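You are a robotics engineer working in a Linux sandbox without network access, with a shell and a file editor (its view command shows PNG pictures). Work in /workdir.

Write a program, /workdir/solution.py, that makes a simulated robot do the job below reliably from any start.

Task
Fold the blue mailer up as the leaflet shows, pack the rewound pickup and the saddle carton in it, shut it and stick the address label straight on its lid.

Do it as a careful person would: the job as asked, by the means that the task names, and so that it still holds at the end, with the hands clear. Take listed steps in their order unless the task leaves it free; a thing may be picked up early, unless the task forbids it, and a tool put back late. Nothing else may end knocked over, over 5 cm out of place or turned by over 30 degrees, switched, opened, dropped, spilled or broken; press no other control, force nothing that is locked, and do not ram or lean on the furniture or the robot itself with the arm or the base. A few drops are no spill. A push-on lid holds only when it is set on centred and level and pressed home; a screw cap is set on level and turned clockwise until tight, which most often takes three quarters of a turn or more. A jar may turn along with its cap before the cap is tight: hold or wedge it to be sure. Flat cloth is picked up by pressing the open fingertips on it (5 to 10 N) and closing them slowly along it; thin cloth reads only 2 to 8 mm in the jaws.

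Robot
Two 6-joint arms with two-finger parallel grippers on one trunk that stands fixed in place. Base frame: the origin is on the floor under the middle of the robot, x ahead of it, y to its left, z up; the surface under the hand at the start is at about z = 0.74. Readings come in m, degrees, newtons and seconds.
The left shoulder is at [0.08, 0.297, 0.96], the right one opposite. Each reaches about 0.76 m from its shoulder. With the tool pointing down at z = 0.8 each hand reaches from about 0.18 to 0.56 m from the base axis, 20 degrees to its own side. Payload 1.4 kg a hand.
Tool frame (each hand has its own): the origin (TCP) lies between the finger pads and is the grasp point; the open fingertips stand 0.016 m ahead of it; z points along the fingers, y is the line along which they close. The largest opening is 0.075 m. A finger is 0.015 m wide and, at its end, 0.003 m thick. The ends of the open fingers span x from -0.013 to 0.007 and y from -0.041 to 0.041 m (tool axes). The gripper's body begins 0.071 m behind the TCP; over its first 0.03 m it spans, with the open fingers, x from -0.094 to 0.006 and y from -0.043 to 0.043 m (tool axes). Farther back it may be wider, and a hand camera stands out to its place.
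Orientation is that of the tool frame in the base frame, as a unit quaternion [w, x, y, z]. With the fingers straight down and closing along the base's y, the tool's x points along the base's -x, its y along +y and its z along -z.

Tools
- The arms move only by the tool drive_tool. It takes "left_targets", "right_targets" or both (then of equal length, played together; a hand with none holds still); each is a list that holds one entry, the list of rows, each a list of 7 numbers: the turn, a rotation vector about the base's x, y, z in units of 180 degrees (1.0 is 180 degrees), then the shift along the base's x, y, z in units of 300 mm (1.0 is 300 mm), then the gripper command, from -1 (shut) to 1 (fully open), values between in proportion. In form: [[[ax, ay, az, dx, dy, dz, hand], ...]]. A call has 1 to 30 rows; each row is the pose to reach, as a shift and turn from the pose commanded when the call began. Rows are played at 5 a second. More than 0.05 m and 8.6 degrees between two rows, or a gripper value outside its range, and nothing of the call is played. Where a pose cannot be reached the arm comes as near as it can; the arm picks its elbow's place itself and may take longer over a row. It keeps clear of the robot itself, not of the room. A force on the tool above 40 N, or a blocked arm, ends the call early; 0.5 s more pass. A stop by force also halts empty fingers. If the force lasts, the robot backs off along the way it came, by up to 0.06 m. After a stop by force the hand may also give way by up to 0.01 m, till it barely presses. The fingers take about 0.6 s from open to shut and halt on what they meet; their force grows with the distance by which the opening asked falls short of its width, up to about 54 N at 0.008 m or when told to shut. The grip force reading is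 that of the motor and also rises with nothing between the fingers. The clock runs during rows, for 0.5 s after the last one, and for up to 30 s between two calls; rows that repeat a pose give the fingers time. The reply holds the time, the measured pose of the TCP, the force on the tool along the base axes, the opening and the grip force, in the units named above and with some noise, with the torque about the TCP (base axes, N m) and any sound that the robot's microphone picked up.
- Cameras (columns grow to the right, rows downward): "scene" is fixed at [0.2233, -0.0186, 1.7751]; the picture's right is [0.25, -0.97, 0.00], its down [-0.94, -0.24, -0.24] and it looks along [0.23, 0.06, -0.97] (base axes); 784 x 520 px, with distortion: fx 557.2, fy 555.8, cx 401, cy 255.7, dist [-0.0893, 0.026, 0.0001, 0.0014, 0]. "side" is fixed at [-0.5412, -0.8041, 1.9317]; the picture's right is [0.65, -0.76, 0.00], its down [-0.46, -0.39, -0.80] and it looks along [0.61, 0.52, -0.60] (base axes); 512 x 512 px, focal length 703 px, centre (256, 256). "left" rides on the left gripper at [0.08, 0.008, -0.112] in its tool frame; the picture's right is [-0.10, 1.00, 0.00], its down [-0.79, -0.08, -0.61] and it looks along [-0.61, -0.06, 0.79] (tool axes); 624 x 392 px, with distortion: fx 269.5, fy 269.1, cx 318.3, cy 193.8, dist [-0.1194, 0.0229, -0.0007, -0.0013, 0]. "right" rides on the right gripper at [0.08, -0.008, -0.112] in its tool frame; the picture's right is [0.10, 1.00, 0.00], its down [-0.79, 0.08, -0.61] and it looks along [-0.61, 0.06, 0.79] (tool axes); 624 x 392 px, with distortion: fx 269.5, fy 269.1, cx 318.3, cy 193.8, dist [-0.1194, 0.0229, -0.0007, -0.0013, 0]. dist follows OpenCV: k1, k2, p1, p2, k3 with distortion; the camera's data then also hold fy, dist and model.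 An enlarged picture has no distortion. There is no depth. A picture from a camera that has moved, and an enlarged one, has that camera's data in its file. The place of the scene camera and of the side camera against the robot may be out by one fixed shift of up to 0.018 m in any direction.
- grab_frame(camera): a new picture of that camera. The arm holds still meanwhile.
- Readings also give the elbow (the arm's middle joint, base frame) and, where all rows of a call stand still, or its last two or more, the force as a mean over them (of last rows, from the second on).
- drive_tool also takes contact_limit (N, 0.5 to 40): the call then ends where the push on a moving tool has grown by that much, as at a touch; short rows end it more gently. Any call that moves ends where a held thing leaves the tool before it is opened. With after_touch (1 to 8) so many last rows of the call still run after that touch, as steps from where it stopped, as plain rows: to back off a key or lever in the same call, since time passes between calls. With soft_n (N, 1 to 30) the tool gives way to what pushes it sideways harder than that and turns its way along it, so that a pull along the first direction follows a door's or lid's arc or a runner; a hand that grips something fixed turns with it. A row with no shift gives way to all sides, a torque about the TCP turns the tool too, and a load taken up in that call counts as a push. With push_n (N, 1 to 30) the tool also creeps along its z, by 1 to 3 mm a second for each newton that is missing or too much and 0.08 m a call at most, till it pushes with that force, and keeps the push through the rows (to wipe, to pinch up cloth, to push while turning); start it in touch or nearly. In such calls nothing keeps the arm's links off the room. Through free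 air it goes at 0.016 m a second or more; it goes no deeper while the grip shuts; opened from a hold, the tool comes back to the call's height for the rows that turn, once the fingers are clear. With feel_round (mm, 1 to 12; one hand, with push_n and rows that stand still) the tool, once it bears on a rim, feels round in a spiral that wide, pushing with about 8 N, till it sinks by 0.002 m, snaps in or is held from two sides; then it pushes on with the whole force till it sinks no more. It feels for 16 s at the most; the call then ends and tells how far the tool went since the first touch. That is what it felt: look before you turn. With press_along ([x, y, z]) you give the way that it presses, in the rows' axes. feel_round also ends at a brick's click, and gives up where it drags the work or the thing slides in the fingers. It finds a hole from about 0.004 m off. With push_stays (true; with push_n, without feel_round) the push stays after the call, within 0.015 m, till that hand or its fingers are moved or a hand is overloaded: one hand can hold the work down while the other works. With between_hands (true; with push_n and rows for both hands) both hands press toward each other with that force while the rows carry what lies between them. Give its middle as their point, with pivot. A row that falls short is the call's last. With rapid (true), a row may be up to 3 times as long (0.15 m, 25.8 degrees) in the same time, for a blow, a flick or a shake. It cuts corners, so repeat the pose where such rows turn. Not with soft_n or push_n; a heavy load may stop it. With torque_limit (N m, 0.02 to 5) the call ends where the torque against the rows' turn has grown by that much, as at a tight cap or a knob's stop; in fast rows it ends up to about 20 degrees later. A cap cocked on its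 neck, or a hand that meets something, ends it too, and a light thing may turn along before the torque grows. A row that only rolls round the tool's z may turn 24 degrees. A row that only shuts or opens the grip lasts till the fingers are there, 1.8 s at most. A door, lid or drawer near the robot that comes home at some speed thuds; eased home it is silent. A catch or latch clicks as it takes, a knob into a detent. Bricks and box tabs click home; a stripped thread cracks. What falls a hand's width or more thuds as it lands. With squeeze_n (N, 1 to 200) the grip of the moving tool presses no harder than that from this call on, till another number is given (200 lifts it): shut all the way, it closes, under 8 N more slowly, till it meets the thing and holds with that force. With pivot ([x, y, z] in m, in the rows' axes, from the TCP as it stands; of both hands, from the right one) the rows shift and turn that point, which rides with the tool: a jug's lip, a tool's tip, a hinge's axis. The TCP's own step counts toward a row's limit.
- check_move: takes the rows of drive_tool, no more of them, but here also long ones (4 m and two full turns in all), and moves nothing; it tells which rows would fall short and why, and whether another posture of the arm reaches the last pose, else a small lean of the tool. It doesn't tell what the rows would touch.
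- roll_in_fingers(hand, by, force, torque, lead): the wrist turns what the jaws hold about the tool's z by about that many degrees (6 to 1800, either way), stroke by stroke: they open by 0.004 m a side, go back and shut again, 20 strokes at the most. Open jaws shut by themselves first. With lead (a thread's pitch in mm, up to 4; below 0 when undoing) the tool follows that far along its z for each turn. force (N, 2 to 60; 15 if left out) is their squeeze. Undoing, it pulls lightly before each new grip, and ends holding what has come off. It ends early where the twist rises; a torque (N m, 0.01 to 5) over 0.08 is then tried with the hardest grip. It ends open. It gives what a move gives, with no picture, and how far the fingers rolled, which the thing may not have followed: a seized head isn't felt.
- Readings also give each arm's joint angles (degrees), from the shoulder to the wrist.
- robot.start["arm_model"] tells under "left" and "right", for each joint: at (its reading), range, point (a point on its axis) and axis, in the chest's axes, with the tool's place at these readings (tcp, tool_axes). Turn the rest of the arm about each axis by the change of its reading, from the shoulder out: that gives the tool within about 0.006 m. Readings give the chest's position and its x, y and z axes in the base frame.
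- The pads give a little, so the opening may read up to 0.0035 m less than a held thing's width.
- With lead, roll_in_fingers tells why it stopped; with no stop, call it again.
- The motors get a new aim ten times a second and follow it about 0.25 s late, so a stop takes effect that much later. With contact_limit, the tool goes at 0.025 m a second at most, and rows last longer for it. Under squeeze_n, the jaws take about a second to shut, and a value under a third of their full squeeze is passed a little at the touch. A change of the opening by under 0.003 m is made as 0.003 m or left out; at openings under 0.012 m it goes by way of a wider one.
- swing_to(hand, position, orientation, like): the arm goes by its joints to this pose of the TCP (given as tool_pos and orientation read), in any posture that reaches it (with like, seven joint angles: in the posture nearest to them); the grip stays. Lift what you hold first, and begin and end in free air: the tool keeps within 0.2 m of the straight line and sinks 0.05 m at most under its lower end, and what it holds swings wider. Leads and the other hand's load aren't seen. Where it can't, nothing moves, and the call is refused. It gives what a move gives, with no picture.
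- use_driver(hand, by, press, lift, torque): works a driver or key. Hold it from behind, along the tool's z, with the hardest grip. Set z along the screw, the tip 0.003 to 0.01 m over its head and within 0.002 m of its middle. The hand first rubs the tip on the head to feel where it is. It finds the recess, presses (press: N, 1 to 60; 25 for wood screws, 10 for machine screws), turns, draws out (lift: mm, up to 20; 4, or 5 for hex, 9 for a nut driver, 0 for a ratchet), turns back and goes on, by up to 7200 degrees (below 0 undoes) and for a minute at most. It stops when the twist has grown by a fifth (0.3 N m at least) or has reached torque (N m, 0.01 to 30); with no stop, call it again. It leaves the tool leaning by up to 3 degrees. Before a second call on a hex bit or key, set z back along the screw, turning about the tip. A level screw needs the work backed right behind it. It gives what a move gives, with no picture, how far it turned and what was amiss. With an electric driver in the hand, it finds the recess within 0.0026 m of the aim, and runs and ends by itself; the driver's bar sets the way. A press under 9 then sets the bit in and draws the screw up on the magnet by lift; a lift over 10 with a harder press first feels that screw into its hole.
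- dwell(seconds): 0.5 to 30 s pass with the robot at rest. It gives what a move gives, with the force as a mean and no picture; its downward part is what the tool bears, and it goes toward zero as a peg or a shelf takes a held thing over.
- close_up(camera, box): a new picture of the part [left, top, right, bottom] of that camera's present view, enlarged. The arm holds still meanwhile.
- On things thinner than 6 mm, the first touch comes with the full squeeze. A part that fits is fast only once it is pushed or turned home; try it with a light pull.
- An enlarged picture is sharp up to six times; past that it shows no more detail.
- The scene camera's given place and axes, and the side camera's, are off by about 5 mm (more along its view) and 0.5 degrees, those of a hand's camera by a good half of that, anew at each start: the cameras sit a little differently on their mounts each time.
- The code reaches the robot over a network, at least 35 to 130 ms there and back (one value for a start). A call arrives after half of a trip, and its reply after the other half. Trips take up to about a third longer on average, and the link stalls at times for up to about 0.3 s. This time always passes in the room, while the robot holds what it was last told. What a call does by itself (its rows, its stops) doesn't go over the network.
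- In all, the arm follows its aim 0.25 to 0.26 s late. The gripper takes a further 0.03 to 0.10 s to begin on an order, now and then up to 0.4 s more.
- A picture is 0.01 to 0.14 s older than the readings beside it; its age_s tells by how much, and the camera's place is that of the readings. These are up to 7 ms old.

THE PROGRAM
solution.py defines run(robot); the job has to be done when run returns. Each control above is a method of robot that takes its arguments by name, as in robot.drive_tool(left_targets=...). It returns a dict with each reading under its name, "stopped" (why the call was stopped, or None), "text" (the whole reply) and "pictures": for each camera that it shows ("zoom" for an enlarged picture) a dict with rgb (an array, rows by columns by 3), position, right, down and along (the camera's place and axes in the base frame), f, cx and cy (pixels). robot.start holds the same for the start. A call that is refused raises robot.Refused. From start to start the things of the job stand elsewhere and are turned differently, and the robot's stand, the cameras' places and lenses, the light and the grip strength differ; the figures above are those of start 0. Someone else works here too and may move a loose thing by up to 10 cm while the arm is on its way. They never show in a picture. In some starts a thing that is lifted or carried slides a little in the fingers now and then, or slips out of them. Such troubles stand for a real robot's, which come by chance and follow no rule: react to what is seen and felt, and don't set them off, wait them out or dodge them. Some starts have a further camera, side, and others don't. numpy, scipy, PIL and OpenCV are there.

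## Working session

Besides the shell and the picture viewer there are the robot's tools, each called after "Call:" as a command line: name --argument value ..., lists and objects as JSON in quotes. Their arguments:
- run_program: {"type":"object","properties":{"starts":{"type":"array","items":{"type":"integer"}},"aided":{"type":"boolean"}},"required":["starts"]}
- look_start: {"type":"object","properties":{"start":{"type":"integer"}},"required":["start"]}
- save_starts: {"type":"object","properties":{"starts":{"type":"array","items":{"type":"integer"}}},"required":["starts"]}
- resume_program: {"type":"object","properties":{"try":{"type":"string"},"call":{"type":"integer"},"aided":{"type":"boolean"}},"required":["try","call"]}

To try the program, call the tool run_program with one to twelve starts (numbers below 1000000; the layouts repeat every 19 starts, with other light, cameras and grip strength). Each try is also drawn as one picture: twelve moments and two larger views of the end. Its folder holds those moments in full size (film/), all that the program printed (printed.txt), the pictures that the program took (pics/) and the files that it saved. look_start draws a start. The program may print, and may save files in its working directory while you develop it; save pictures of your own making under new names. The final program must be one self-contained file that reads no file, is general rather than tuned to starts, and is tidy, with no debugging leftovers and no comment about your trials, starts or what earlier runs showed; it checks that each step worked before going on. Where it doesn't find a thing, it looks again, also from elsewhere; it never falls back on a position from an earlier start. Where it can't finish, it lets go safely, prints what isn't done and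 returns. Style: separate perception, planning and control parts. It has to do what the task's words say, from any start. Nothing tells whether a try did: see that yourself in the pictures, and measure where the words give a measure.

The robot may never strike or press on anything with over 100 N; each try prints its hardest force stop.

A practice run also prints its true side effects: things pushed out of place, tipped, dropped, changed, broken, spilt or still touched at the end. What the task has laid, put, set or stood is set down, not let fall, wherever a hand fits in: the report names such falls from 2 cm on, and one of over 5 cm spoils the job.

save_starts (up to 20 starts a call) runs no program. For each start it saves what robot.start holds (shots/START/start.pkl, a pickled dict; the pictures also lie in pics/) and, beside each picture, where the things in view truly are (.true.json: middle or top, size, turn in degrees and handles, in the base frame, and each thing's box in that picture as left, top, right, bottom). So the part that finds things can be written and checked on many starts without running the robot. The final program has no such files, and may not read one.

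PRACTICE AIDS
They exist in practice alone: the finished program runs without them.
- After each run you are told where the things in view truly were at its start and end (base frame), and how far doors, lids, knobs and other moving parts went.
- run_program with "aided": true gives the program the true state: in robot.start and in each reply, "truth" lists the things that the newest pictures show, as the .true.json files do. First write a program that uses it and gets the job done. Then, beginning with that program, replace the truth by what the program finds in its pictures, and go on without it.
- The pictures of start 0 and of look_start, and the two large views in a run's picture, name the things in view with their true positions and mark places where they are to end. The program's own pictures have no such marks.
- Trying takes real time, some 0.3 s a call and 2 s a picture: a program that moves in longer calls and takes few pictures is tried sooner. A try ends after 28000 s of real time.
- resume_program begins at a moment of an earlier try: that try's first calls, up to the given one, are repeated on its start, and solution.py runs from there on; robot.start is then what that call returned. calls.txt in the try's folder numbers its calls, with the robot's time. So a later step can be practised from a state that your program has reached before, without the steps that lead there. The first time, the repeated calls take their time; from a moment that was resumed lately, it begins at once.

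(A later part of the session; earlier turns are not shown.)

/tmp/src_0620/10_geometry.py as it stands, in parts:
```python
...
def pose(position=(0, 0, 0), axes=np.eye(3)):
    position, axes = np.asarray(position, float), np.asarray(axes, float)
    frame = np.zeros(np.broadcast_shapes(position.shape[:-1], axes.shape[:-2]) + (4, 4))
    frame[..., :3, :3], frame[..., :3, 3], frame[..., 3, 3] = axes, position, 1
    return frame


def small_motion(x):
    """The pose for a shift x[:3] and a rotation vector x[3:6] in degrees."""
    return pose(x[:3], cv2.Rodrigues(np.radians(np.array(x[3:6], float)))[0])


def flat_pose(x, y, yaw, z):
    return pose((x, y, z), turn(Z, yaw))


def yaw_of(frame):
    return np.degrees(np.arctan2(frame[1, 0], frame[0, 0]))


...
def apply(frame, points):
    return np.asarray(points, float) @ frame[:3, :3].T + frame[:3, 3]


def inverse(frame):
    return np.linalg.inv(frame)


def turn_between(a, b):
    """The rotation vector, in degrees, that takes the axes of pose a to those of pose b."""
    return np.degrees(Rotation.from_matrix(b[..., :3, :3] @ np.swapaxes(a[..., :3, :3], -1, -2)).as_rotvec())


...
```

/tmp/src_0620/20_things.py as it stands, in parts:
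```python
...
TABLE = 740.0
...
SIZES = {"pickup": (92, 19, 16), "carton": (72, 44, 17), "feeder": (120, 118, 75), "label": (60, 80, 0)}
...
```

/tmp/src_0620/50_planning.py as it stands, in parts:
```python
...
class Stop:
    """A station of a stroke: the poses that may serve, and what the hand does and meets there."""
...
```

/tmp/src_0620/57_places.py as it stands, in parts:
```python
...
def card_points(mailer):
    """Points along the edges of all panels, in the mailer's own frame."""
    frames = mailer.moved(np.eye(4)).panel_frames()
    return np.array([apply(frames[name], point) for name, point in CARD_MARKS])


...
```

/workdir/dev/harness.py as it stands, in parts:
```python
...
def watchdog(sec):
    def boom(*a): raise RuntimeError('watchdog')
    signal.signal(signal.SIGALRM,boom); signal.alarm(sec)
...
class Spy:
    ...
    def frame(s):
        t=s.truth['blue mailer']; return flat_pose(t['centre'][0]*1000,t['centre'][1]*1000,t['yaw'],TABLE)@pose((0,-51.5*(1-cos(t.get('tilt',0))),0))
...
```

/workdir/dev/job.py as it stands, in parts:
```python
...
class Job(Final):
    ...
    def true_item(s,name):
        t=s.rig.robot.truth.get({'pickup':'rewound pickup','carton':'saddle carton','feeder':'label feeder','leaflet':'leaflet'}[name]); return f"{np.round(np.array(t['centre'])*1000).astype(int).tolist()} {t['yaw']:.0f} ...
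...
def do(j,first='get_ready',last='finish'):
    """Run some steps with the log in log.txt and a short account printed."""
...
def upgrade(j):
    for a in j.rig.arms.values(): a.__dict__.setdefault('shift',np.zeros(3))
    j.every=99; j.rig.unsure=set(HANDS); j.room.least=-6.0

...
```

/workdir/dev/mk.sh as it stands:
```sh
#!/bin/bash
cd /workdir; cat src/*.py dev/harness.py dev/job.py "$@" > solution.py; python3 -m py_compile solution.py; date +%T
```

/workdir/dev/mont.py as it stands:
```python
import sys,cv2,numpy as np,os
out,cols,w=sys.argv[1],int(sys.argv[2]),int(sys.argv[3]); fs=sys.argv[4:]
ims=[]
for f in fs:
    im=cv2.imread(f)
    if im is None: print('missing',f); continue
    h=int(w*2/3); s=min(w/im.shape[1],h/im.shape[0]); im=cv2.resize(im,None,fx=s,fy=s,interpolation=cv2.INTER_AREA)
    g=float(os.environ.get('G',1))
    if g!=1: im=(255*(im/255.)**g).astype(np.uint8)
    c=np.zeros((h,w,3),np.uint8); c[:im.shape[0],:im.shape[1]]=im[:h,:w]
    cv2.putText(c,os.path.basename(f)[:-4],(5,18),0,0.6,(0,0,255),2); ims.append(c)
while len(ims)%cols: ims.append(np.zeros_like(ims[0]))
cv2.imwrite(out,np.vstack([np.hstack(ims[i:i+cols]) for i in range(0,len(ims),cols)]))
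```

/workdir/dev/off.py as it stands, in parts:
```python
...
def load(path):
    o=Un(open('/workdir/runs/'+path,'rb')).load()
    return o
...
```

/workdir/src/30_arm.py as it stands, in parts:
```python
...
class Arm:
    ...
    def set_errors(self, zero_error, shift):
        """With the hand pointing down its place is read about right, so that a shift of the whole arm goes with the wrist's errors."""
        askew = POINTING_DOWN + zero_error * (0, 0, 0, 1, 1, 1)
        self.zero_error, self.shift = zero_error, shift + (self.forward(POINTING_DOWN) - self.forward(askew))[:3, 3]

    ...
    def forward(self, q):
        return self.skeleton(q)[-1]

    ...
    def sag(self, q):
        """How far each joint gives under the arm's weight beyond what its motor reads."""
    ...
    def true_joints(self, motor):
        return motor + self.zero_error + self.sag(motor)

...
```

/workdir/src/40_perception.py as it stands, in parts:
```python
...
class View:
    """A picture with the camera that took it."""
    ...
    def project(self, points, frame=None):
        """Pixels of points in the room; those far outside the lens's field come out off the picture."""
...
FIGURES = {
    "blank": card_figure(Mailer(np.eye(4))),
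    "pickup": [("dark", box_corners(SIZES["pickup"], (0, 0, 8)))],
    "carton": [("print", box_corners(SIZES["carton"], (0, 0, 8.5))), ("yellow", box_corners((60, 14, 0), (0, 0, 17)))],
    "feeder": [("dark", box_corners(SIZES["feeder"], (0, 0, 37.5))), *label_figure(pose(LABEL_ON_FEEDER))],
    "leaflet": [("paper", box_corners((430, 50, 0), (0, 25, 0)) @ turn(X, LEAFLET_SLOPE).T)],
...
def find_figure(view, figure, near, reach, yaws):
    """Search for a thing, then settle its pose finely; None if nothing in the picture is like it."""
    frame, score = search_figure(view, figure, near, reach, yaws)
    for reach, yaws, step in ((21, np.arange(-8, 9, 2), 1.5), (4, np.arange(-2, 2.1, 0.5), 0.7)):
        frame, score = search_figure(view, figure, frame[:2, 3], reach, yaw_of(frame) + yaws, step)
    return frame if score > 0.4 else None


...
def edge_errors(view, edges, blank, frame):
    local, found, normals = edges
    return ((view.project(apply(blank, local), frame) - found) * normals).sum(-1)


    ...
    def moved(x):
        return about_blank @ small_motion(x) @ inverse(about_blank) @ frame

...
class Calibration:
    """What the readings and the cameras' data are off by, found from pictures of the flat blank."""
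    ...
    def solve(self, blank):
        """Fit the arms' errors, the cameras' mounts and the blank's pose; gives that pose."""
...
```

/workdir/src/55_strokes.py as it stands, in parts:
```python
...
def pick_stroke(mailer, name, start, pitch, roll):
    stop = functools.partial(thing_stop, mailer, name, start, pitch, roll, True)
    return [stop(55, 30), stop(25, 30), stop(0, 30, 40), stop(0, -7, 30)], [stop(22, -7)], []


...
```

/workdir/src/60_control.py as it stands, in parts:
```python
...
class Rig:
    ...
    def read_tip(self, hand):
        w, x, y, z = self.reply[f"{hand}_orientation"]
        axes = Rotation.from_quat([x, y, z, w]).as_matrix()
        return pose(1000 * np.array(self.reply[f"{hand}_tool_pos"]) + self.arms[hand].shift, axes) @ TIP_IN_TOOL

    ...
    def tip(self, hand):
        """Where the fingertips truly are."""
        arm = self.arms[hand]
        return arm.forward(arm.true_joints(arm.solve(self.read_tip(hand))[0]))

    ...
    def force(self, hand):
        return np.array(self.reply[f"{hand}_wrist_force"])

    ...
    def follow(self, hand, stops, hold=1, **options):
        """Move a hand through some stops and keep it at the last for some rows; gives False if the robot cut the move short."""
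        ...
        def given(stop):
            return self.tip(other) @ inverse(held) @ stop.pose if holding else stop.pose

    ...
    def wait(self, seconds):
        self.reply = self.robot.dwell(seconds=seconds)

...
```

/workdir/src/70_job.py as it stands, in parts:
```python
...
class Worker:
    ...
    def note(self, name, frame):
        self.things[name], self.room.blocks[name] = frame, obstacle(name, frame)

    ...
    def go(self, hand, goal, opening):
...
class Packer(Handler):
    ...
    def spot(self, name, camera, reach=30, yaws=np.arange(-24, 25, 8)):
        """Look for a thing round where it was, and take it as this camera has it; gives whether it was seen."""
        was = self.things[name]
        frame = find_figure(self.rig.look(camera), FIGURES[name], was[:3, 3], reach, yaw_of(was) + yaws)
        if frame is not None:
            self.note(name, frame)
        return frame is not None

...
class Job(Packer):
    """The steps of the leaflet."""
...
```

```bash
cd /workdir; cat > /tmp/t.py <<'E'
import sys; sys.path.insert(0,'/tmp'); from cal5 import *
for n in D:
    for a in D[n][0].values(): a.shift=np.zeros(3)
arms,S,F,true,bel=D[38]; a=arms['left']
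print('old',np.degrees(a.zero_error))
def check(tag,a,mount,pics=(255,261,280,288,296,340)):
  for k in pics:
    f=glob.glob(f'runs/106_start38/pics/{k}_left.json')
    if not f: continue
    pic=json.load(open(f[0])); pic['rgb']=cv2.imread(f[0][:-4]+'png')[...,::-1].copy(); v=View(pic); v.hand='left'; v.mount=S[1][0].mount
    v.motor=a.solve(pose(a.shift)@v.given@inverse(v.mount))[0]; v.sag=a.sag(v.motor); v.frame=a.forward(a.true_joints(v.motor))@v.mount@small_motion(mount); v.arms=np.zeros((0,4))
    g=find_figure(v,FIGURES['carton'],(595,366),50,np.arange(100,140,8))
    print(tag,k,np.degrees(v.motor),a.forward(a.true_joints(v.motor))[:3,3],None if g is None else g[:2,3])
print([os.path.basename(f) for f in sorted(glob.glob('runs/106_start38/pics/*_left.json'))][-12:])
check('old',a,np.zeros(6))
m=np.array([0,-1.2,0.7,0,0,0])
for name,ar in dict(free=([0.6,0.5,0.6,2.5,1.8,2.6],[12,4,3],0,True,m),c2=([0.6,0.5,0.6,2.5,1.8,2.6],[3,3,3],2,True,m),c2m0=([0.6,1,0.8,2.5,1.8,2.6],[3,3,3],2,True)).items():
    a.shift=np.zeros(3); r,x=solve(38,*ar); print(name,r,x[:15]); z=np.radians(x[:6]+(ar[4] if len(ar)>4 else 0))
    if ar[2]: a.set_errors(z,x[6:9])
    else: a.zero_error,a.shift=z,x[6:9]
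    check(name,a,x[9:15])
a.shift=np.zeros(3)
c=Calibration(arms); c.sightings=S; c.fingertips=F; f=c.solve(bel); print(np.degrees(a.zero_error),a.shift,c.mounts['left']); check('new',a,c.mounts['left'])
E
python3 /tmp/t.py
```

```text
old [ 2.5 -0.6 -0.4 -4.9 -1.5 -0.6]
['228_left.json', '235_left.json', '247_left.json', '251_left.json', '277_left.json', '299_left.json', '305_left.json', '318_left.json', '322_left.json', '324_left.json', '332_left.json', '340_left.json']
old 340 [-13.8  70.1  33.8  68.9  55.2 -70.1] [622.4 336.5 805.9] [590.5 359.3]
free [ 0.  -2.8 -0.8 91.3  0.7] [ -0.1   0.4  -0.8  -5.2  -1.6  -0.7 -20.5   1.1   1.   -0.7  -2.5  -0.    0.1   0.1   0. ]
free 340 [-13.8  70.1  33.8  68.9  55.2 -70.1] [599.7 363.4 806.6] [565.1 387.7]
c2 [-2.1  3.1 -0.6 87.9  0.5] [-0.3  0.5 -0.8 -5.2 -1.6 -0.6  0.3  1.4 -1.6 -0.7 -2.5 -0.   0.1  0.1  0. ]
c2 340 [-13.8  70.1  33.8  68.9  55.2 -70.1] [596.8 370.  806.5] [562.1 394.4]
c2m0 [-1.5  3.7 -0.6 87.7  0.5] [-0.3 -0.6 -0.2 -5.2 -1.6 -0.6  0.4  1.7 -1.4 -0.7 -2.6 -0.2  0.1  0.1  0. ]
c2m0 340 [-13.8  70.1  33.8  68.9  55.2 -70.1] [597.1 370.7 806.1] [562.1 396.6]
[-0.3 -0.6 -0.2 -5.2 -1.6 -0.7] [-22.8   6.2   1.4] [-0.7 -2.6 -0.2  0.1  0.1  0. ]
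new 340 [-13.8  70.1  33.8  68.9  55.2 -70.1] [597.1 370.7 806.1] [562.1 396.6]
```

```bash
cd /workdir; sed -n 190,240p runs/106_start38/log.txt | cut -c1-200; ls runs/106_start38/pics | grep png | tail -30 | tr '\n' ' '; grep -n "grab_frame\|close_up" runs/106_start38/calls.txt | tail -22 | cut -c1-120
```

```text
  !![245] None ['heard: click']
[248] 2/2 r[80,-1,83] e[0,-1,-5] F[1,0,-2] o39.8 M[2,2]y1t0 
[249] seen r d[6,-1,1]y1 front=89 back=87
CK 249 249
CK roll_sides 249
===== pack
cost 2.9
transfer carton left (38, 180)
[255] spot carton left False [619.7 333. ] 115 d [0. 0.] true [595, 366, 748] 119 t0
Trying again to pack the carton: the carton was not where it had been.
[259] seen s d[0,1,2]y-0 
cost 6.8
transfer carton left (38, 180)
[261] spot carton left True [578.2 367.7] 114 d [-41.5  34.7] true [595, 366, 748] 119 t0
Trying again to pack the carton: the carton was not where it had been.
  !![264] None ['left hand out of reach, approached as far as the arm can: row 5 (row 5: joint 4 at its end (1 is at the shoulder); short by 0.012 m and 0.0 degrees)']
  !![265] None ['left hand out of reach, approached as far as the arm can: row 2 (row 2: joint 4 at its end (1 is at the shoulder); short by 0.005 m and 0.0 degrees)']
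  !![266] None ['left hand out of reach, approached as far as the arm can: row 5 (row 5: joint 4 at its end (1 is at the shoulder); short by 0.005 m and 0.0 degrees)']
  !![267] None ['left hand out of reach, approached as far as the arm can: row 5 (row 5: joint 4 at its end (1 is at the shoulder); short by 0.005 m and 0.0 degrees)']
[272] seen s d[0,0,0]y0 
cost 7.2
l ['carton', 38, 180] 12 6.0
WAY left strokes[] (442,79,-71)->(440,80,-60) 22@-178c180 22@-167c-170
[274] seen l d[0,1,-1]y1 
[275] 4/4 l[-30,-51,45] e[0,1,2] F[0,0,0] o2.3 M[-1,1]y-0t0 
[276] 2/2 l[-21,-60,45] e[2,-1,3] F[-1,1,1] o2.3 M[1,-1]y-0t0 
[277] 4/4 l[-44,-52,81] e[2,0,-1] F[-3,-2,0] o44.4 M[1,-1]y-0t0 
[278] seen l d[1,1,1]y0 
CK 278 278
transfer carton left (38, 180)
[280] spot carton left False [620.2 332.5] 114 d [0. 0.] true [595, 366, 748] 119 t0
Trying again to pack the carton: the carton was not where it had been.
[286] seen s d[1,-3,0]y-1 
cost 5.6
transfer carton left (38, 180)
[288] spot carton left False [619.5 333.2] 115 d [0. 0.] true [595, 366, 748] 119 t0
Trying again to pack the carton: the carton was not where it had been.
[294] seen s d[0,0,0]y-0 
cost 5.5
transfer carton left (38, 180)
[296] spot carton left True [587.2 364. ] 114 d [-32.3  30.8] true [595, 366, 748] 119 t0
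Trying again to pack the carton: the carton was not where it had been.
  !![299] None ['left hand out of reach, approached as far as the arm can: row 5 (row 5: joint 4 at its end (1 is at the shoulder); short by 0.01 m and 0.0 degrees)']
  !![300] None ['left hand out of reach, approached as far as the arm can: row 2 (row 2: joint 4 at its end (1 is at the shoulder); short by 0.005 m and 0.0 degrees)']
  !![301] None ['left hand out of reach, approached as far as the arm can: row 5 (row 5: joint 4 at its end (1 is at the shoulder); short by 0.004 m and 0.0 degrees)']
  !![302] None ['left hand out of reach, approached as far as the arm can: row 5 (row 5: joint 4 at its end (1 is at the shoulder); short by 0.004 m and 0.0 degrees)']
[307] seen s d[0,0,0]y-0 
                         ~~~~~~~~~~~~~~~^^
  File "solution.py", line 2489, in pack
    self.achieve(f"pack the {name}", lambda: name in self.packed,
    ~~~~~~~~~~~~^^^^^^^^^^^^^^^^^^^^^^^^^^^^^^^^^^^^^^^^^^^^^^^^^
251_left.png 256_right.png 265_right.png 269_right.png 274_right.png 277_left.png 281_right.png 293_right.png 299_left.png 301_scene.png 302_scene.png 303_zoom.png 305_left.png 307_scene.png 315_scene.png 316_zoom.png 318_left.png 322_left.png 324_left.png 326_scene.png 329_scene.png 330_zoom.png 332_left.png 334_scene.png 337_scene.png 338_zoom.png 340_left.png 342_scene.png 350_scene.png 351_zoom.png 255:255 723.7 s grab_frame
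257:257 727.5 s grab_frame
258:258 727.8 s grab_frame
259:259 728.0 s close_up
261:261 732.3 s grab_frame
263:263 736.2 s grab_frame
271:271 745.7 s grab_frame
272:272 746.0 s close_up
274:274 751.8 s grab_frame
278:278 759.4 s grab_frame
280:280 763.7 s grab_frame
282:282 767.6 s grab_frame
285:285 770.5 s grab_frame
286:286 770.9 s close_up
288:288 775.2 s grab_frame
290:290 779.0 s grab_frame
293:293 781.9 s grab_frame
294:294 782.2 s close_up
296:296 786.5 s grab_frame
298:298 790.5 s grab_frame
306:306 800.0 s grab_frame
307:307 800.4 s close_up
```

View /workdir/runs/106_start38/pics/340_left.png

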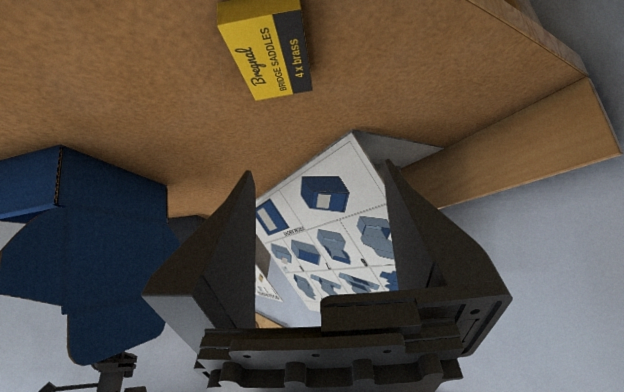

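```bash
cd /workdir; cat > /tmp/t.py <<'E'
import sys; sys.path.insert(0,'/tmp'); from cal5 import *
for n in D:
    for a in D[n][0].values(): a.shift=np.zeros(3)
arms,S,F,true,bel=D[38]; a=arms['left']
j=job('106_start38/ck_fail.pkl'); upgrade(j); print({k:(v['centre'],v['yaw']) for k,v in j.truth.items() if k in('saddle carton','leaflet')}); print(j.rig.calibration.mounts['left'], SIZES)
img=cv2.imread('runs/106_start38/pics/340_left.png'); img=cv2.resize(img,None,fx=2,fy=2)
def check(tag,a,mount,col):
    f='runs/106_start38/pics/340_left.json'
    pic=json.load(open(f)); pic['rgb']=cv2.imread(f[:-4]+'png')[...,::-1].copy(); v=View(pic); v.hand='left'; v.mount=S[1][0].mount
    v.motor=a.solve(pose(a.shift)@v.given@inverse(v.mount))[0]; v.sag=a.sag(v.motor); v.frame=a.forward(a.true_joints(v.motor))@v.mount@small_motion(mount); v.arms=np.zeros((0,4))
    C=apply(flat_pose(595,366,119,TABLE),[(x*36,y*22,17) for x,y in ((1,1),(1,-1),(-1,-1),(-1,1))])
    px=v.project(C,v.frame); cv2.polylines(img,[np.int32(px*2)],True,col,1); print(tag,v.frame[:3,3],px.ravel())
    if tag=='old': px=v.project(C,v.given); cv2.polylines(img,[np.int32(px*2)],True,(255,255,255),1)
check('old',a,j.rig.calibration.mounts['left'],(0,0,255))
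c=Calibration(arms); c.sightings=S; c.fingertips=F; f=c.solve(bel); check('new',a,c.mounts['left'],(0,255,0))
cv2.imwrite('/tmp/v.png',img)
E
python3 /tmp/t.py
```

```text
{'saddle carton': ([0.595, 0.366, 0.748], 119.0)}
[-0.4 -2.7 -0.4 -0.  -0.1  0. ] {'pickup': (92, 19, 16), 'carton': (72, 44, 17), 'feeder': (120, 118, 75), 'label': (60, 80, 0)}
old [565.1 467.5 854.5] [202.2  -2.3 317.8 -24.3 331.9  91.9 260.6 101.4]
new [533.3 498.3 854.6] [255.   65.3 342.   55.9 340.3 125.3 281.9 130.8]
```

View /tmp/v.png

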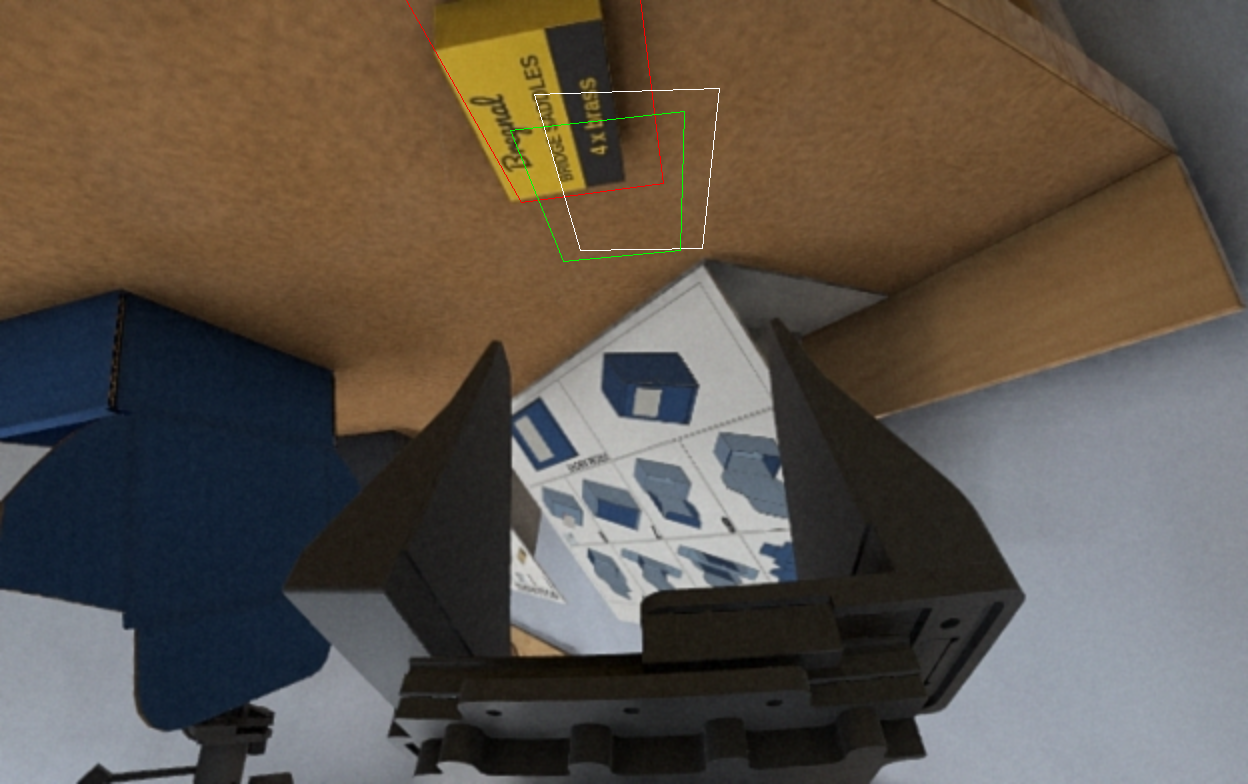

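```bash
cd /workdir; cat > /tmp/t.py <<'E'
import sys; sys.path.insert(0,'/tmp'); from cal5 import *
for n in D:
    for a in D[n][0].values(): a.shift=np.zeros(3)
arms,S,F,true,bel=D[38]; a=arms['left']
f='runs/106_start38/pics/340_left.json'
pic=json.load(open(f)); pic['rgb']=cv2.imread(f[:-4]+'png')[...,::-1].copy(); v=View(pic); v.hand='left'; v.mount=S[1][0].mount
print({k:pic[k] for k in pic if k!='rgb'})
C=apply(flat_pose(595,366,119,TABLE),[(x*36,y*22,17) for x,y in ((1,1),(1,-1),(-1,-1),(-1,1))])
px=np.array([(440,50),(601,20),(625,181),(512,201)])/2
r=least_squares(lambda x:(v.project(C,v.given@small_motion(x))-px).ravel(),np.zeros(6)); T=v.given@small_motion(r.x); print(r.fun)
def rep(tag,T): t=T@inverse(v.mount); print(tag,'cam',T[:3,3],'tip',t[:3,3],'turn',turn_between(v.given,T))
rep('read',v.given); rep('pnp',T)
q=a.solve(v.given@inverse(v.mount))[0]; print(np.degrees(q),np.degrees(a.sag(q)),np.degrees(a.solve(T@inverse(v.mount))[0]-q))
rep('old',a.forward(a.true_joints(q))@v.mount)
c=Calibration(arms); c.sightings=S; c.fingertips=F; f=c.solve(bel); rep('new',a.forward(a.true_joints(q))@v.mount)
for s,e in S:
    if s.hand=='left':
        r=least_squares(lambda x:soft(edge_errors(s,e,true,s.frame@small_motion(x))*3/np.sqrt(len(e[0]))),np.zeros(6)); T=s.frame@small_motion(r.x); t=T@inverse(s.mount@small_motion(c.mounts['left'])); g=s.given@inverse(s.mount)
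        print(np.degrees(s.motor),'d',(t-g)[:3,3],'turn',turn_between(g,t),'model',(a.forward(a.true_joints(s.motor))-t)[:3,3])
E
python3 /tmp/t.py; sed -n 296,297p runs/106_start38/calls.txt; sed -n 294,296p runs/106_start38/calls.txt
```

```text
{'position': [0.5393, 0.4869, 0.8593], 'right': [0.9018, 0.4318, -0.018], 'down': [0.1404, -0.2532, 0.9572], 'along': [0.4087, -0.8657, -0.2889], 'f': 269.5, 'cx': 318.3, 'cy': 193.8, 'fy': 269.1, 'dist': [-0.1194, 0.0229, -0.0007, -0.0013, 0], 'model': 'radial', 'age_s': 0.04}
[-0.1  0.1  0.1 -0.2 -0.3  0.2  0.3 -0.2]
read cam [539.3 486.9 859.3] tip [598.1 360.3 802.4] turn [0. 0. 0.]
pnp cam [543.4 499.  885.7] tip [609.9 374.1 833.6] turn [ 2.4 -9.1 -0.5]
[-13.8  70.1  33.8  68.9  55.2 -70.1] [0.  0.9 0.  0.1 0.1 0. ] [ -1.2 -11.3  16.2 -13.2  -0.3  -1.9]
old cam [565.7 466.5 857. ] tip [622.4 336.5 805.9] turn [-0.1 -5.4 -3.3]
new cam [534.1 497.8 857. ] tip [597.1 370.7 806.1] turn [-0.1 -5.5 -0.4]
[28.7 29.2 78.9 71.3 89.9 -0.1] d [ -2.2 -11.9  -1.1] turn [-3.7 -4.2  0.2] model [-0.5  4.5  0.4]
[ 15.5   3.2 133.2  24.9  56.1 -92.3] d [-1.4 -7.6 12.4] turn [-2.8 -5.  -0.5] model [-1.3  5.5  1.2]
[ 37.6  46.3  60.1  82.2 100.7 -20.8] d [ -5.5 -12.5  -6.6] turn [-4.6 -3.5  0.5] model [-0.4  2.9  0.2]
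[ 39.9  12.4 124.9  17.2 120.1  31.3] d [ -7.1 -12.    7.4] turn [-4.2 -3.4 -0.6] model [-0.8  2.7  1. ]
[15.9 49.3 64.1 83.3 69.8 41.3] d [-2.1 -5.6 -5. ] turn [-2.9 -5.6  0.5] model [ 0.   4.1 -0.1]
[ 18.    1.8 129.   28.8  86.6  91. ] d [-4.9 -6.2 13. ] turn [-2.9 -5.3 -0.5] model [0.7 3.4 0.7]
[31.3 53.  53.5 82.8 89.7 -6.9] d [ -3.4 -10.5  -6.6] turn [-4.1 -4.1  0.5] model [-0.3  2.6  0.4]
[  30.8    2.6  149.5   -7.8   81.6 -108. ] d [ -6.8 -10.2  19.1] turn [-3.1 -4.  -0.7] model [-1.8  4.4 -0.7]
296 786.5 s grab_frame
297 790.4 s drive_tool
294 782.2 s close_up
295 786.5 s drive_tool
296 786.5 s grab_frame
```

```bash
cd /workdir; cat >> /tmp/t.py <<'E'
j=job('106_start38/ck_fail.pkl'); M=j.mailer.moved(inverse(j.fix)@j.mailer.frame); print('M',M.frame[:3,3],yaw_of(M.frame),j.fix[:3,3],yaw_of(j.fix))
P=apply(M.frame,card_points(M)); img=cv2.resize(cv2.imread('runs/106_start38/pics/340_left.png'),None,fx=2,fy=2); img=np.uint8(255*(img/255)**0.6)
N=a.forward(a.true_joints(q))@v.mount@small_motion(c.mounts['left'])
r=least_squares(lambda x:(v.project(C,v.given@small_motion(x))-px).ravel(),np.zeros(6)); T=v.given@small_motion(r.x)
r=least_squares(lambda x:(v.project(C,pose(x)@N)-px).ravel(),np.zeros(3)); print('shift only',r.x,r.fun); N2=pose(r.x)@N
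for F_,col in ((N,(0,255,0)),(T,(0,0,255)),(N2,(0,255,255))):
    for p in v.project(P,F_): cv2.circle(img,tuple(np.int32(p*2)),2,col,-1)
cv2.imwrite('/tmp/v.png',img[200:,:600])
E
python3 /tmp/t.py | tail -2
```

```text
M [428.9 100.8 740. ] -57.108450196600714 [5.1 4.  0.7] -3.6510641812452884
shift only [18.5  5.3 28. ] [-0.5 -2.   0.4  2.  -0.1  1.9  0.1 -2. ]
```

View /tmp/v.png

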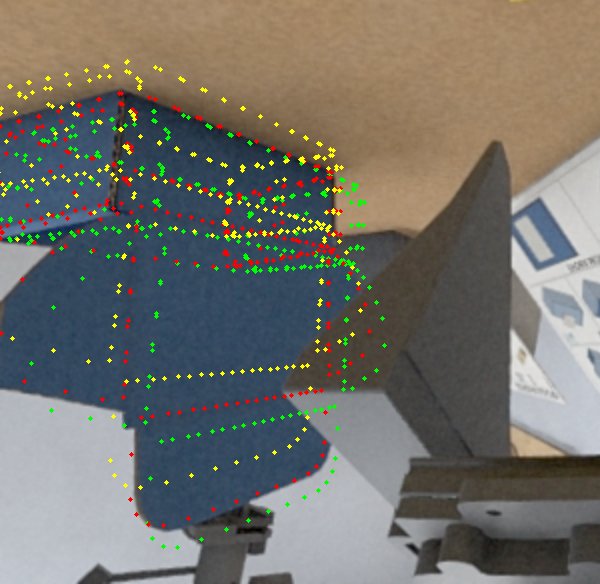

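```bash
cd /workdir; grep -h "spot " runs/10[0-6]_start*/log.txt runs/09*_start*/log.txt 2>/dev/null | awk '{print}' | cut -c1-130 | sort -t'[' -k5 -n | awk '!s[$0]++' | tail -45; for k in 299 305 324 332 340; do python3 -c "
import json;d=json.load(open('runs/106_start38/pics/${k}_left.json'));print($k,d['position'],d['age_s'])"; done
```

```text
[42] spot pickup left True [469.2  69.6] 28 d [-4.3 -2.9] true [471, 79, 748] -150 t0
[51] spot pickup left True [471.2  71. ] 28 d [-2.2 -2.2] true [471, 79, 748] -150 t0
[251] spot carton left True [458.5 224.5] 7 d [-5.3 -5.2] true [472, 221, 748] 7 t0
[270] spot carton left True [460.  224.3] 7 d [-3. -3.] true [472, 221, 748] 7 t0
[284] spot pickup left True [459.5 213. ] 1 d [-0.5  3. ] true [473, 196, 748] 178 t0
[62] spot carton left True [481.1 148.6] 40 d [3.8 0.8] true [476, 147, 748] 41 t0
[276] spot carton left True [484.8 306.3] 41 d [0.8 0.8] true [481, 313, 748] -137 t0
[48] spot pickup left True [491.4 179.8] 6 d [ 0.7 -1.5] true [482, 192, 748] 8 t0
[42] spot carton left True [481.8 135.5] 148 d [-0.   0.7] true [483, 137, 748] -30 t0
[42] spot carton left True [483.2 135.1] 148 d [ 0.7 -0.7] true [483, 137, 748] -30 t0
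[304] spot carton left True [477.  241.7] 0 d [-3.  -0.8] true [488, 229, 748] -1 t0
[298] spot pickup left True [500.7 299.2] -179 d [ 0.7 -0.8] true [493, 299, 748] 1 t0
[348] spot pickup left True [499.5 296.8] -180 d [-0.5 -0.7] true [499, 296, 748] -179 t0
[50] spot carton left True [509.5 194. ] 82 d [-0.7 -4.5] true [500, 197, 748] 83 t0
[50] spot carton left True [510.3 194.8] 82 d [ 0. -3.] true [500, 197, 748] 83 t0
[42] spot carton left True [512.5 103.3] 37 d [ 1.5 -2.2] true [501, 115, 748] 38 t0
[44] spot pickup left True [514.8 263.4] 126 d [2.3 1.4] true [512, 257, 748] 128 t0
[46] spot pickup left True [514.  261.3] 128 d [ 3.  -0.7] true [512, 256, 748] 128 t0
[42] spot carton left True [493.7 298.6] 140 d [0.  2.3] true [517, 279, 748] 140 t0
[44] spot carton left True [493.8 299.2] 141 d [0.8 2.9] true [517, 279, 748] 140 t0
[292] spot pickup left True [526.8 265.8] 7 d [-7.4  3. ] true [525, 284, 748] 9 t0
[42] spot carton left True [532.  121.3] 44 d [0. 0.] true [533, 124, 748] -135 t0
[268] spot pickup left True [539.3 385.5] 89 d [-0.7 -2. ] true [537, 380, 748] 89 t0
[51] spot carton left True [528.2 143. ] 44 d [-0.8 -1.5] true [540, 128, 748] 42 t0
[288] spot carton left True [557.8 224.3] 0 d [-2.2 -0.7] true [551, 225, 748] 1 t0
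[42] spot pickup left True [542.   46.2] -2 d [-1.4  2.2] true [551, 29, 748] 177 t0
[42] spot pickup left True [542.6  46.2] -2 d [-2.2  0.7] true [551, 29, 748] 177 t0
[283] spot pickup left True [575.5 331.8] 180 d [-4.5 -0.7] true [563, 350, 748] 2 t0
[295] spot pickup left True [576.5 242.3] 1 d [-3.5  2.3] true [564, 256, 748] 2 t0
[296] spot pickup left True [552.1 184.7] 7 d [-3.6 -2.2] true [564, 183, 748] -173 t0
[314] spot pickup left True [560.7 246.8] -91 d [0.7 4.3] true [565, 228, 748] 89 t0
[323] spot pickup left True [559.1 234.8] 91 d [-2.3 -5.3] true [565, 228, 748] 89 t0
[332] spot pickup left True [559.  234.1] 91 d [-2.3 -6.7] true [565, 228, 748] 89 t0
[338] spot carton left True [581.5 227.8] 90 d [1.5 5.3] true [577, 226, 748] 91 t0
[51] spot carton left True [565.  126.6] 41 d [ 36.8 -18.7] true [581, 109, 749] 39 t0
[274] spot carton left True [581.6 268.5] 163 d [-14.2   4.5] true [584, 284, 748] -14 t0
[281] spot pickup left True [577.5 250.7] -180 d [-2.5  0.7] true [588, 246, 748] -180 t0
[266] spot pickup left True [580.5 252.5] 179 d [0.5 0. ] true [591, 249, 748] -180 t0
[255] spot carton left False [619.7 333. ] 115 d [0. 0.] true [595, 366, 748] 119 t0
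[261] spot carton left True [578.2 367.7] 114 d [-41.5  34.7] true [595, 366, 748] 119 t0
[280] spot carton left False [620.2 332.5] 114 d [0. 0.] true [595, 366, 748] 119 t0
[288] spot carton left False [619.5 333.2] 115 d [0. 0.] true [595, 366, 748] 119 t0
[296] spot carton left True [587.2 364. ] 114 d [-32.3  30.8] true [595, 366, 748] 119 t0
[273] spot carton left True [616.7 103.4] 36 d [ 0.  -5.2] true [627, 88, 748] 35 t0
[50] spot carton left True [651. 249.] 163 d [ 54.5 -17.2] true [665, 263, 748] -15 t0
299 [0.5364, 0.4837, 0.8461] 0.034
305 [0.5386, 0.4882, 0.861] 0.029
324 [0.538, 0.4835, 0.853] 0.033
332 [0.5386, 0.4884, 0.8558] 0.031
340 [0.5393, 0.4869, 0.8593] 0.04
```

```bash
cd /workdir; G=0.8 python3 dev/mont.py /tmp/v.png 2 624 runs/106_start38/pics/{299,305,324,332}_left.png; for k in 299 305 324 332 340; do python3 -c "
import json;d=json.load(open('runs/106_start38/pics/${k}_left.json'));print($k,d['position'],d['along'],d['right'])"; done; sed -n 250,256p runs/106_start38/calls.txt
```

```text
299 [0.5364, 0.4837, 0.8461] [0.3643, -0.8837, -0.294] [0.916, 0.3969, -0.058]
305 [0.5386, 0.4882, 0.861] [0.3936, -0.8726, -0.289] [0.9086, 0.417, -0.0216]
324 [0.538, 0.4835, 0.853] [0.368, -0.8802, -0.2996] [0.9155, 0.3994, -0.0487]
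332 [0.5386, 0.4884, 0.8558] [0.3894, -0.8735, -0.2922] [0.9094, 0.4149, -0.0285]
340 [0.5393, 0.4869, 0.8593] [0.4087, -0.8657, -0.2889] [0.9018, 0.4318, -0.018]
250 712.3 s swing_to
251 716.2 s drive_tool
252 719.5 s drive_tool
253 720.3 s swing_to
254 723.6 s drive_tool
255 723.7 s grab_frame
256 727.5 s drive_tool
```

View /tmp/v.png

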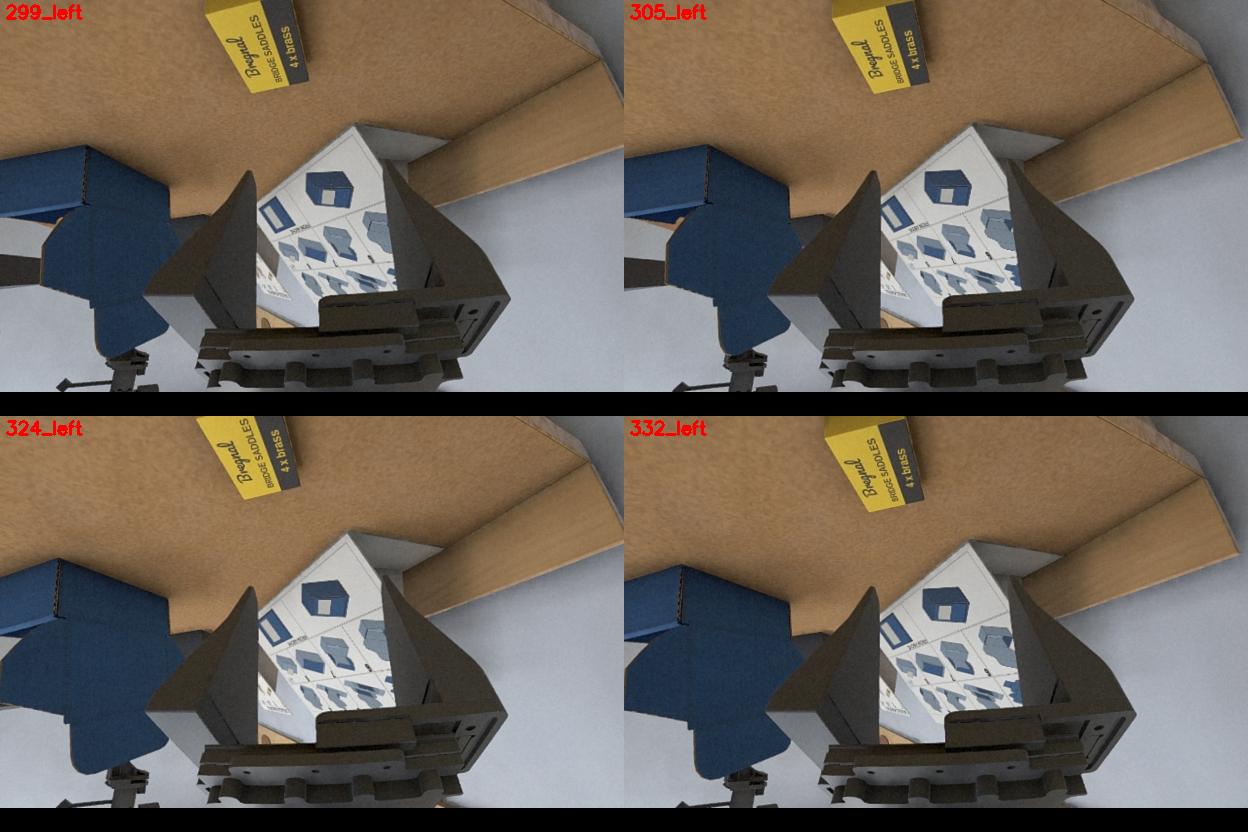

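```bash
cd /workdir; cat > dev/r.py <<'E'
def run(robot):
    watchdog(600); j=Job(robot); do(j,'get_ready','get_ready'); rig=j.rig; a=rig.arms['left']
    print(np.degrees(a.zero_error).round(1),a.shift.round(1),j.things['carton'][:3,3].round(),j.true_item('carton'))
    c=j.things['carton']
    for pitch,roll in ((38,180),(0,180)):
        above=pick_stroke(j.mailer,'carton',c,pitch,roll)[0][0]
        if a.solve(above.pose)[1]>2:
            j.go('left',above.pose,above.opening); print(rig.tip('left')[:3,3].round(),rig.reply['left_joint angles'],np.degrees(a.solve(rig.read_tip('left'))[0]).round(1))
            print(j.spot('carton','left')); j.note('carton',c); rig.wait(2); print(rig.tip('left')[:3,3].round(),j.spot('carton','left')); j.note('carton',c)
        for x in (595,570,540,500):
            p=above.pose.copy(); p[:3,3]=(x,285,785)
            if a.solve(p)[1]<2: continue
            j.go('left',p,0); rig.follow('left',[Stop(pose(-85*Z)@p,j.mailer,0,speed=25)],contact_limit=8)
            print(pitch,x,rig.tip('left')[:3,3].round(),rig.reply['left_joint angles'],rig.force('left'),rig.reply['stopped'] and rig.reply['stopped'][:20])
            rig.follow('left',[Stop(p,j.mailer,0)])
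E
dev/mk.sh dev/r.py
```

```text
07:01:26
```

Call:
run_program --starts '[38]' --aided true

```text
start 38: the program ran to its end; ended at 105 s after 63 calls; force stops 0; side effects: none; picture: runs/107_start38/film.png
truly, at the start (base frame, m): blue mailer middle [0.357, 0.103, 0.741], turned -51.0 degrees; rewound pickup middle [0.392, 0.374, 0.748], turned -167.0 degrees; blue mailer inside top [0.36, 0.105, 0.743], turned -51.0 degrees; saddle carton middle [0.595, 0.366, 0.748], turned 119.0 degrees; address label middle [0.498, -0.269, 0.815], turned -68.0 degrees; blue mailer front wall middle [0.295, 0.052, 0.741], turned to 0.0 degrees (shut 90.0, open 0.0); blue mailer right front ear middle [0.36, -0.027, 0.741], turned to -0.0 degrees (shut 90.0, open 0.0); blue mailer left back ear middle [0.354, 0.232, 0.741], turned to 0.0 degrees (shut 90.0, open 0.0); blue mailer left inner wall middle [0.246, 0.24, 0.741], turned to -0.0 degrees (shut 90.0, open 0.0); blue mailer right outer wall middle [0.428, 0.015, 0.741], turned to -0.0 degrees (shut 90.0, open 0.0); blue mailer left wall top middle [0.266, 0.215, 0.741], turned to -0.0 degrees (shut 90.0, open 0.0); blue mailer left front ear middle [0.231, 0.132, 0.741], turned to -0.0 degrees (shut 90.0, open 0.0); blue mailer left lid wing middle [0.423, 0.276, 0.741], turned to 0.0 degrees (shut 90.0, open 0.0); blue mailer left outer wall middle [0.286, 0.19, 0.741], turned to -0.0 degrees (shut 90.0, open 0.0); blue mailer right wall top middle [0.448, -0.01, 0.741], turned to -0.0 degrees (shut 90.0, open 0.0); blue mailer right inner wall middle [0.468, -0.034, 0.741], turned to -0.0 degrees (shut 90.0, open 0.0)
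truly, at the end (base frame, m): blue mailer middle [0.358, 0.103, 0.742], turned -51.0 degrees; rewound pickup middle [0.392, 0.374, 0.748], turned -167.0 degrees; blue mailer inside top [0.361, 0.105, 0.743], turned -51.0 degrees; saddle carton middle [0.595, 0.366, 0.748], turned 119.0 degrees; address label middle [0.498, -0.269, 0.815], turned -68.0 degrees; blue mailer tuck flap middle [0.541, 0.249, 0.741], turned to 0.0 degrees (shut 90.0, open 0.0); blue mailer left lid wing middle [0.425, 0.275, 0.742], turned to 0.0 degrees (shut 90.0, open 0.0); blue mailer lid middle [0.483, 0.202, 0.742], turned to -0.0 degrees (shut 90.0, open 0.0); blue mailer left back ear middle [0.356, 0.232, 0.742], turned to 0.0 degrees (shut 90.0, open 0.0); blue mailer back wall middle [0.421, 0.153, 0.742], turned to -0.0 degrees (shut 90.0, open 0.0); blue mailer right lid wing middle [0.541, 0.13, 0.742], turned to 0.0 degrees (shut 90.0, open 0.0); blue mailer right back ear middle [0.484, 0.072, 0.742], turned to 0.0 degrees (shut 90.0, open 0.0); blue mailer left outer wall middle [0.288, 0.19, 0.742], turned to 0.0 degrees (shut 90.0, open 0.0); blue mailer left wall top middle [0.268, 0.216, 0.742], turned to -0.0 degrees (shut 90.0, open 0.0); blue mailer left inner wall middle [0.248, 0.24, 0.742], turned to -0.0 degrees (shut 90.0, open 0.0); machine head middle [0.409, -0.445, 0.763], turned -96.0 degrees
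truly, parts that move: blue mailer front wall turns from 90 (shut) to 0 (open) degrees: 0 at the start, 0 to 0 on the way, 0 at the end; blue mailer right front ear turns from 90 (shut) to 0 (open) degrees: -0 at the start, -0 to -0 on the way, -0 at the end; blue mailer left back ear turns from 90 (shut) to 0 (open) degrees: 0 at the start, 0 to 0 on the way, 0 at the end; blue mailer left inner wall turns from 90 (shut) to 0 (open) degrees: -0 at the start, -0 to -0 on the way, -0 at the end; blue mailer right outer wall turns from 90 (shut) to 0 (open) degrees: -0 at the start, -0 to -0 on the way, -0 at the end; blue mailer left wall top turns from 90 (shut) to 0 (open) degrees: -0 at the start, -0 to -0 on the way, -0 at the end; blue mailer left front ear turns from 90 (shut) to 0 (open) degrees: -0 at the start, -0 to -0 on the way, -0 at the end; blue mailer left lid wing turns from 90 (shut) to 0 (open) degrees: 0 at the start, 0 to 0 on the way, 0 at the end
t0
[588. 366. 791.] [-13.7, 73.7, 0.0, 29.6, 73.2, 55.1, -72.0] [-13.7  73.8  29.5  73.2  55.1 -71.9]
[42] spot carton left False [594.3 365.3] 118 d [0. 0.] true [595, 366, 748] 119 t0
False
[44] spot carton left True [603.2 373.6] 118 d [8.9 8.3] true [595, 366, 748] 119 t0
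[588. 366. 788.] True
  !![46] stopped in row 9 (left hand): the force on the tool changed by as much as was asked; the commanded pose now lies on the row's line, as far along as the tool got ["stopped in row 9 (left hand): the force on the tool changed by as much as was asked; the commanded pose now lies on the row's line, as far along as the tool got"]
38 595 [593. 285. 750.] [-5.2, 66.6, 0.0, 54.2, 48.3, 56.2, -62.3] [-2.3 -0.2 -0.3] stopped in row 9 (le
  !![50] stopped in row 4 (left hand): the force on the tool changed by as much as was asked; the commanded pose now lies on the row's line, as far along as the tool got ["stopped in row 4 (left hand): the force on the tool changed by as much as was asked; the commanded pose now lies on the row's line, as far along as the tool got"]
38 570 [568. 284. 775.] [-5.2, 57.0, 0.0, 66.9, 45.4, 56.6, -62.2] [-0.8 -0.5 -0.6] stopped in row 4 (le
  !![54] stopped in row 11 (left hand): the force on the tool changed by as much as was asked; the commanded pose now lies on the row's line, as far along as the tool got ["stopped in row 11 (left hand): the force on the tool changed by as much as was asked; the commanded pose now lies on the row's line, as far along as the tool got"]
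38 540 [542. 284. 744.] [-5.5, 54.1, 0.0, 80.7, 34.0, 56.6, -62.8] [ 2.  -0.7  1.1] stopped in row 11 (l
  !![58] stopped in row 13 (left hand): the force on the tool changed by as much as was asked; the commanded pose now lies on the row's line, as far along as the tool got ["stopped in row 13 (left hand): the force on the tool changed by as much as was asked; the commanded pose now lies on the row's line, as far along as the tool got"]
38 500 [504. 283. 744.] [-6.1, 46.8, 0.0, 95.4, 26.3, 55.9, -63.0] [2.2 0.2 0.4] stopped in row 13 (l
  !![62] stopped in row 13 (left hand): the force on the tool changed by as much as was asked; the commanded pose now lies on the row's line, as far along as the tool got ["stopped in row 13 (left hand): the force on the tool changed by as much as was asked; the commanded pose now lies on the row's line, as far along as the tool got"]
0 500 [500. 285. 741.] [7.3, 61.0, 0.0, 63.9, 60.2, 91.4, -54.7] [-0.3  0.4  0.3] stopped in row 13 (l
```

```bash
cd /workdir; ls runs/107_start38/pics/*left.png | tail -3; G=0.8 python3 dev/mont.py /tmp/v.png 2 624 $(ls runs/107_start38/pics/*left.png | tail -2); for f in $(ls runs/107_start38/pics/*left.json | tail -2); do cat $f | tr -d ' \n' | cut -c1-150; echo; done; head -5 runs/107_start38/printed.txt
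```

```text
runs/107_start38/pics/030_left.png
runs/107_start38/pics/052_left.png
runs/107_start38/pics/055_left.png
{"position":[0.5354,0.4862,0.8457],"right":[0.9124,0.4041,-0.0645],"down":[0.1777,-0.2492,0.9521],"along":[0.3686,-0.8802,-0.2991],"f":269.5,"cx":318.

{"position":[0.5362,0.4864,0.8436],"right":[0.9127,0.4041,-0.0602],"down":[0.1735,-0.2499,0.9526],"along":[0.3699,-0.8799,-0.2982],"f":269.5,"cx":318.

get_ready:40 OK 36s
[-0.2 -0.7 -0.2 -5.1 -1.5 -0.6] [-22.9   5.9   0.7] [594. 365. 740.] [595, 366, 748] 119 t0
[588. 366. 791.] [-13.7, 73.7, 0.0, 29.6, 73.2, 55.1, -72.0] [-13.7  73.8  29.5  73.2  55.1 -71.9]
[42] spot carton left False [594.3 365.3] 118 d [0. 0.] true [595, 366, 748] 119 t0
False
```

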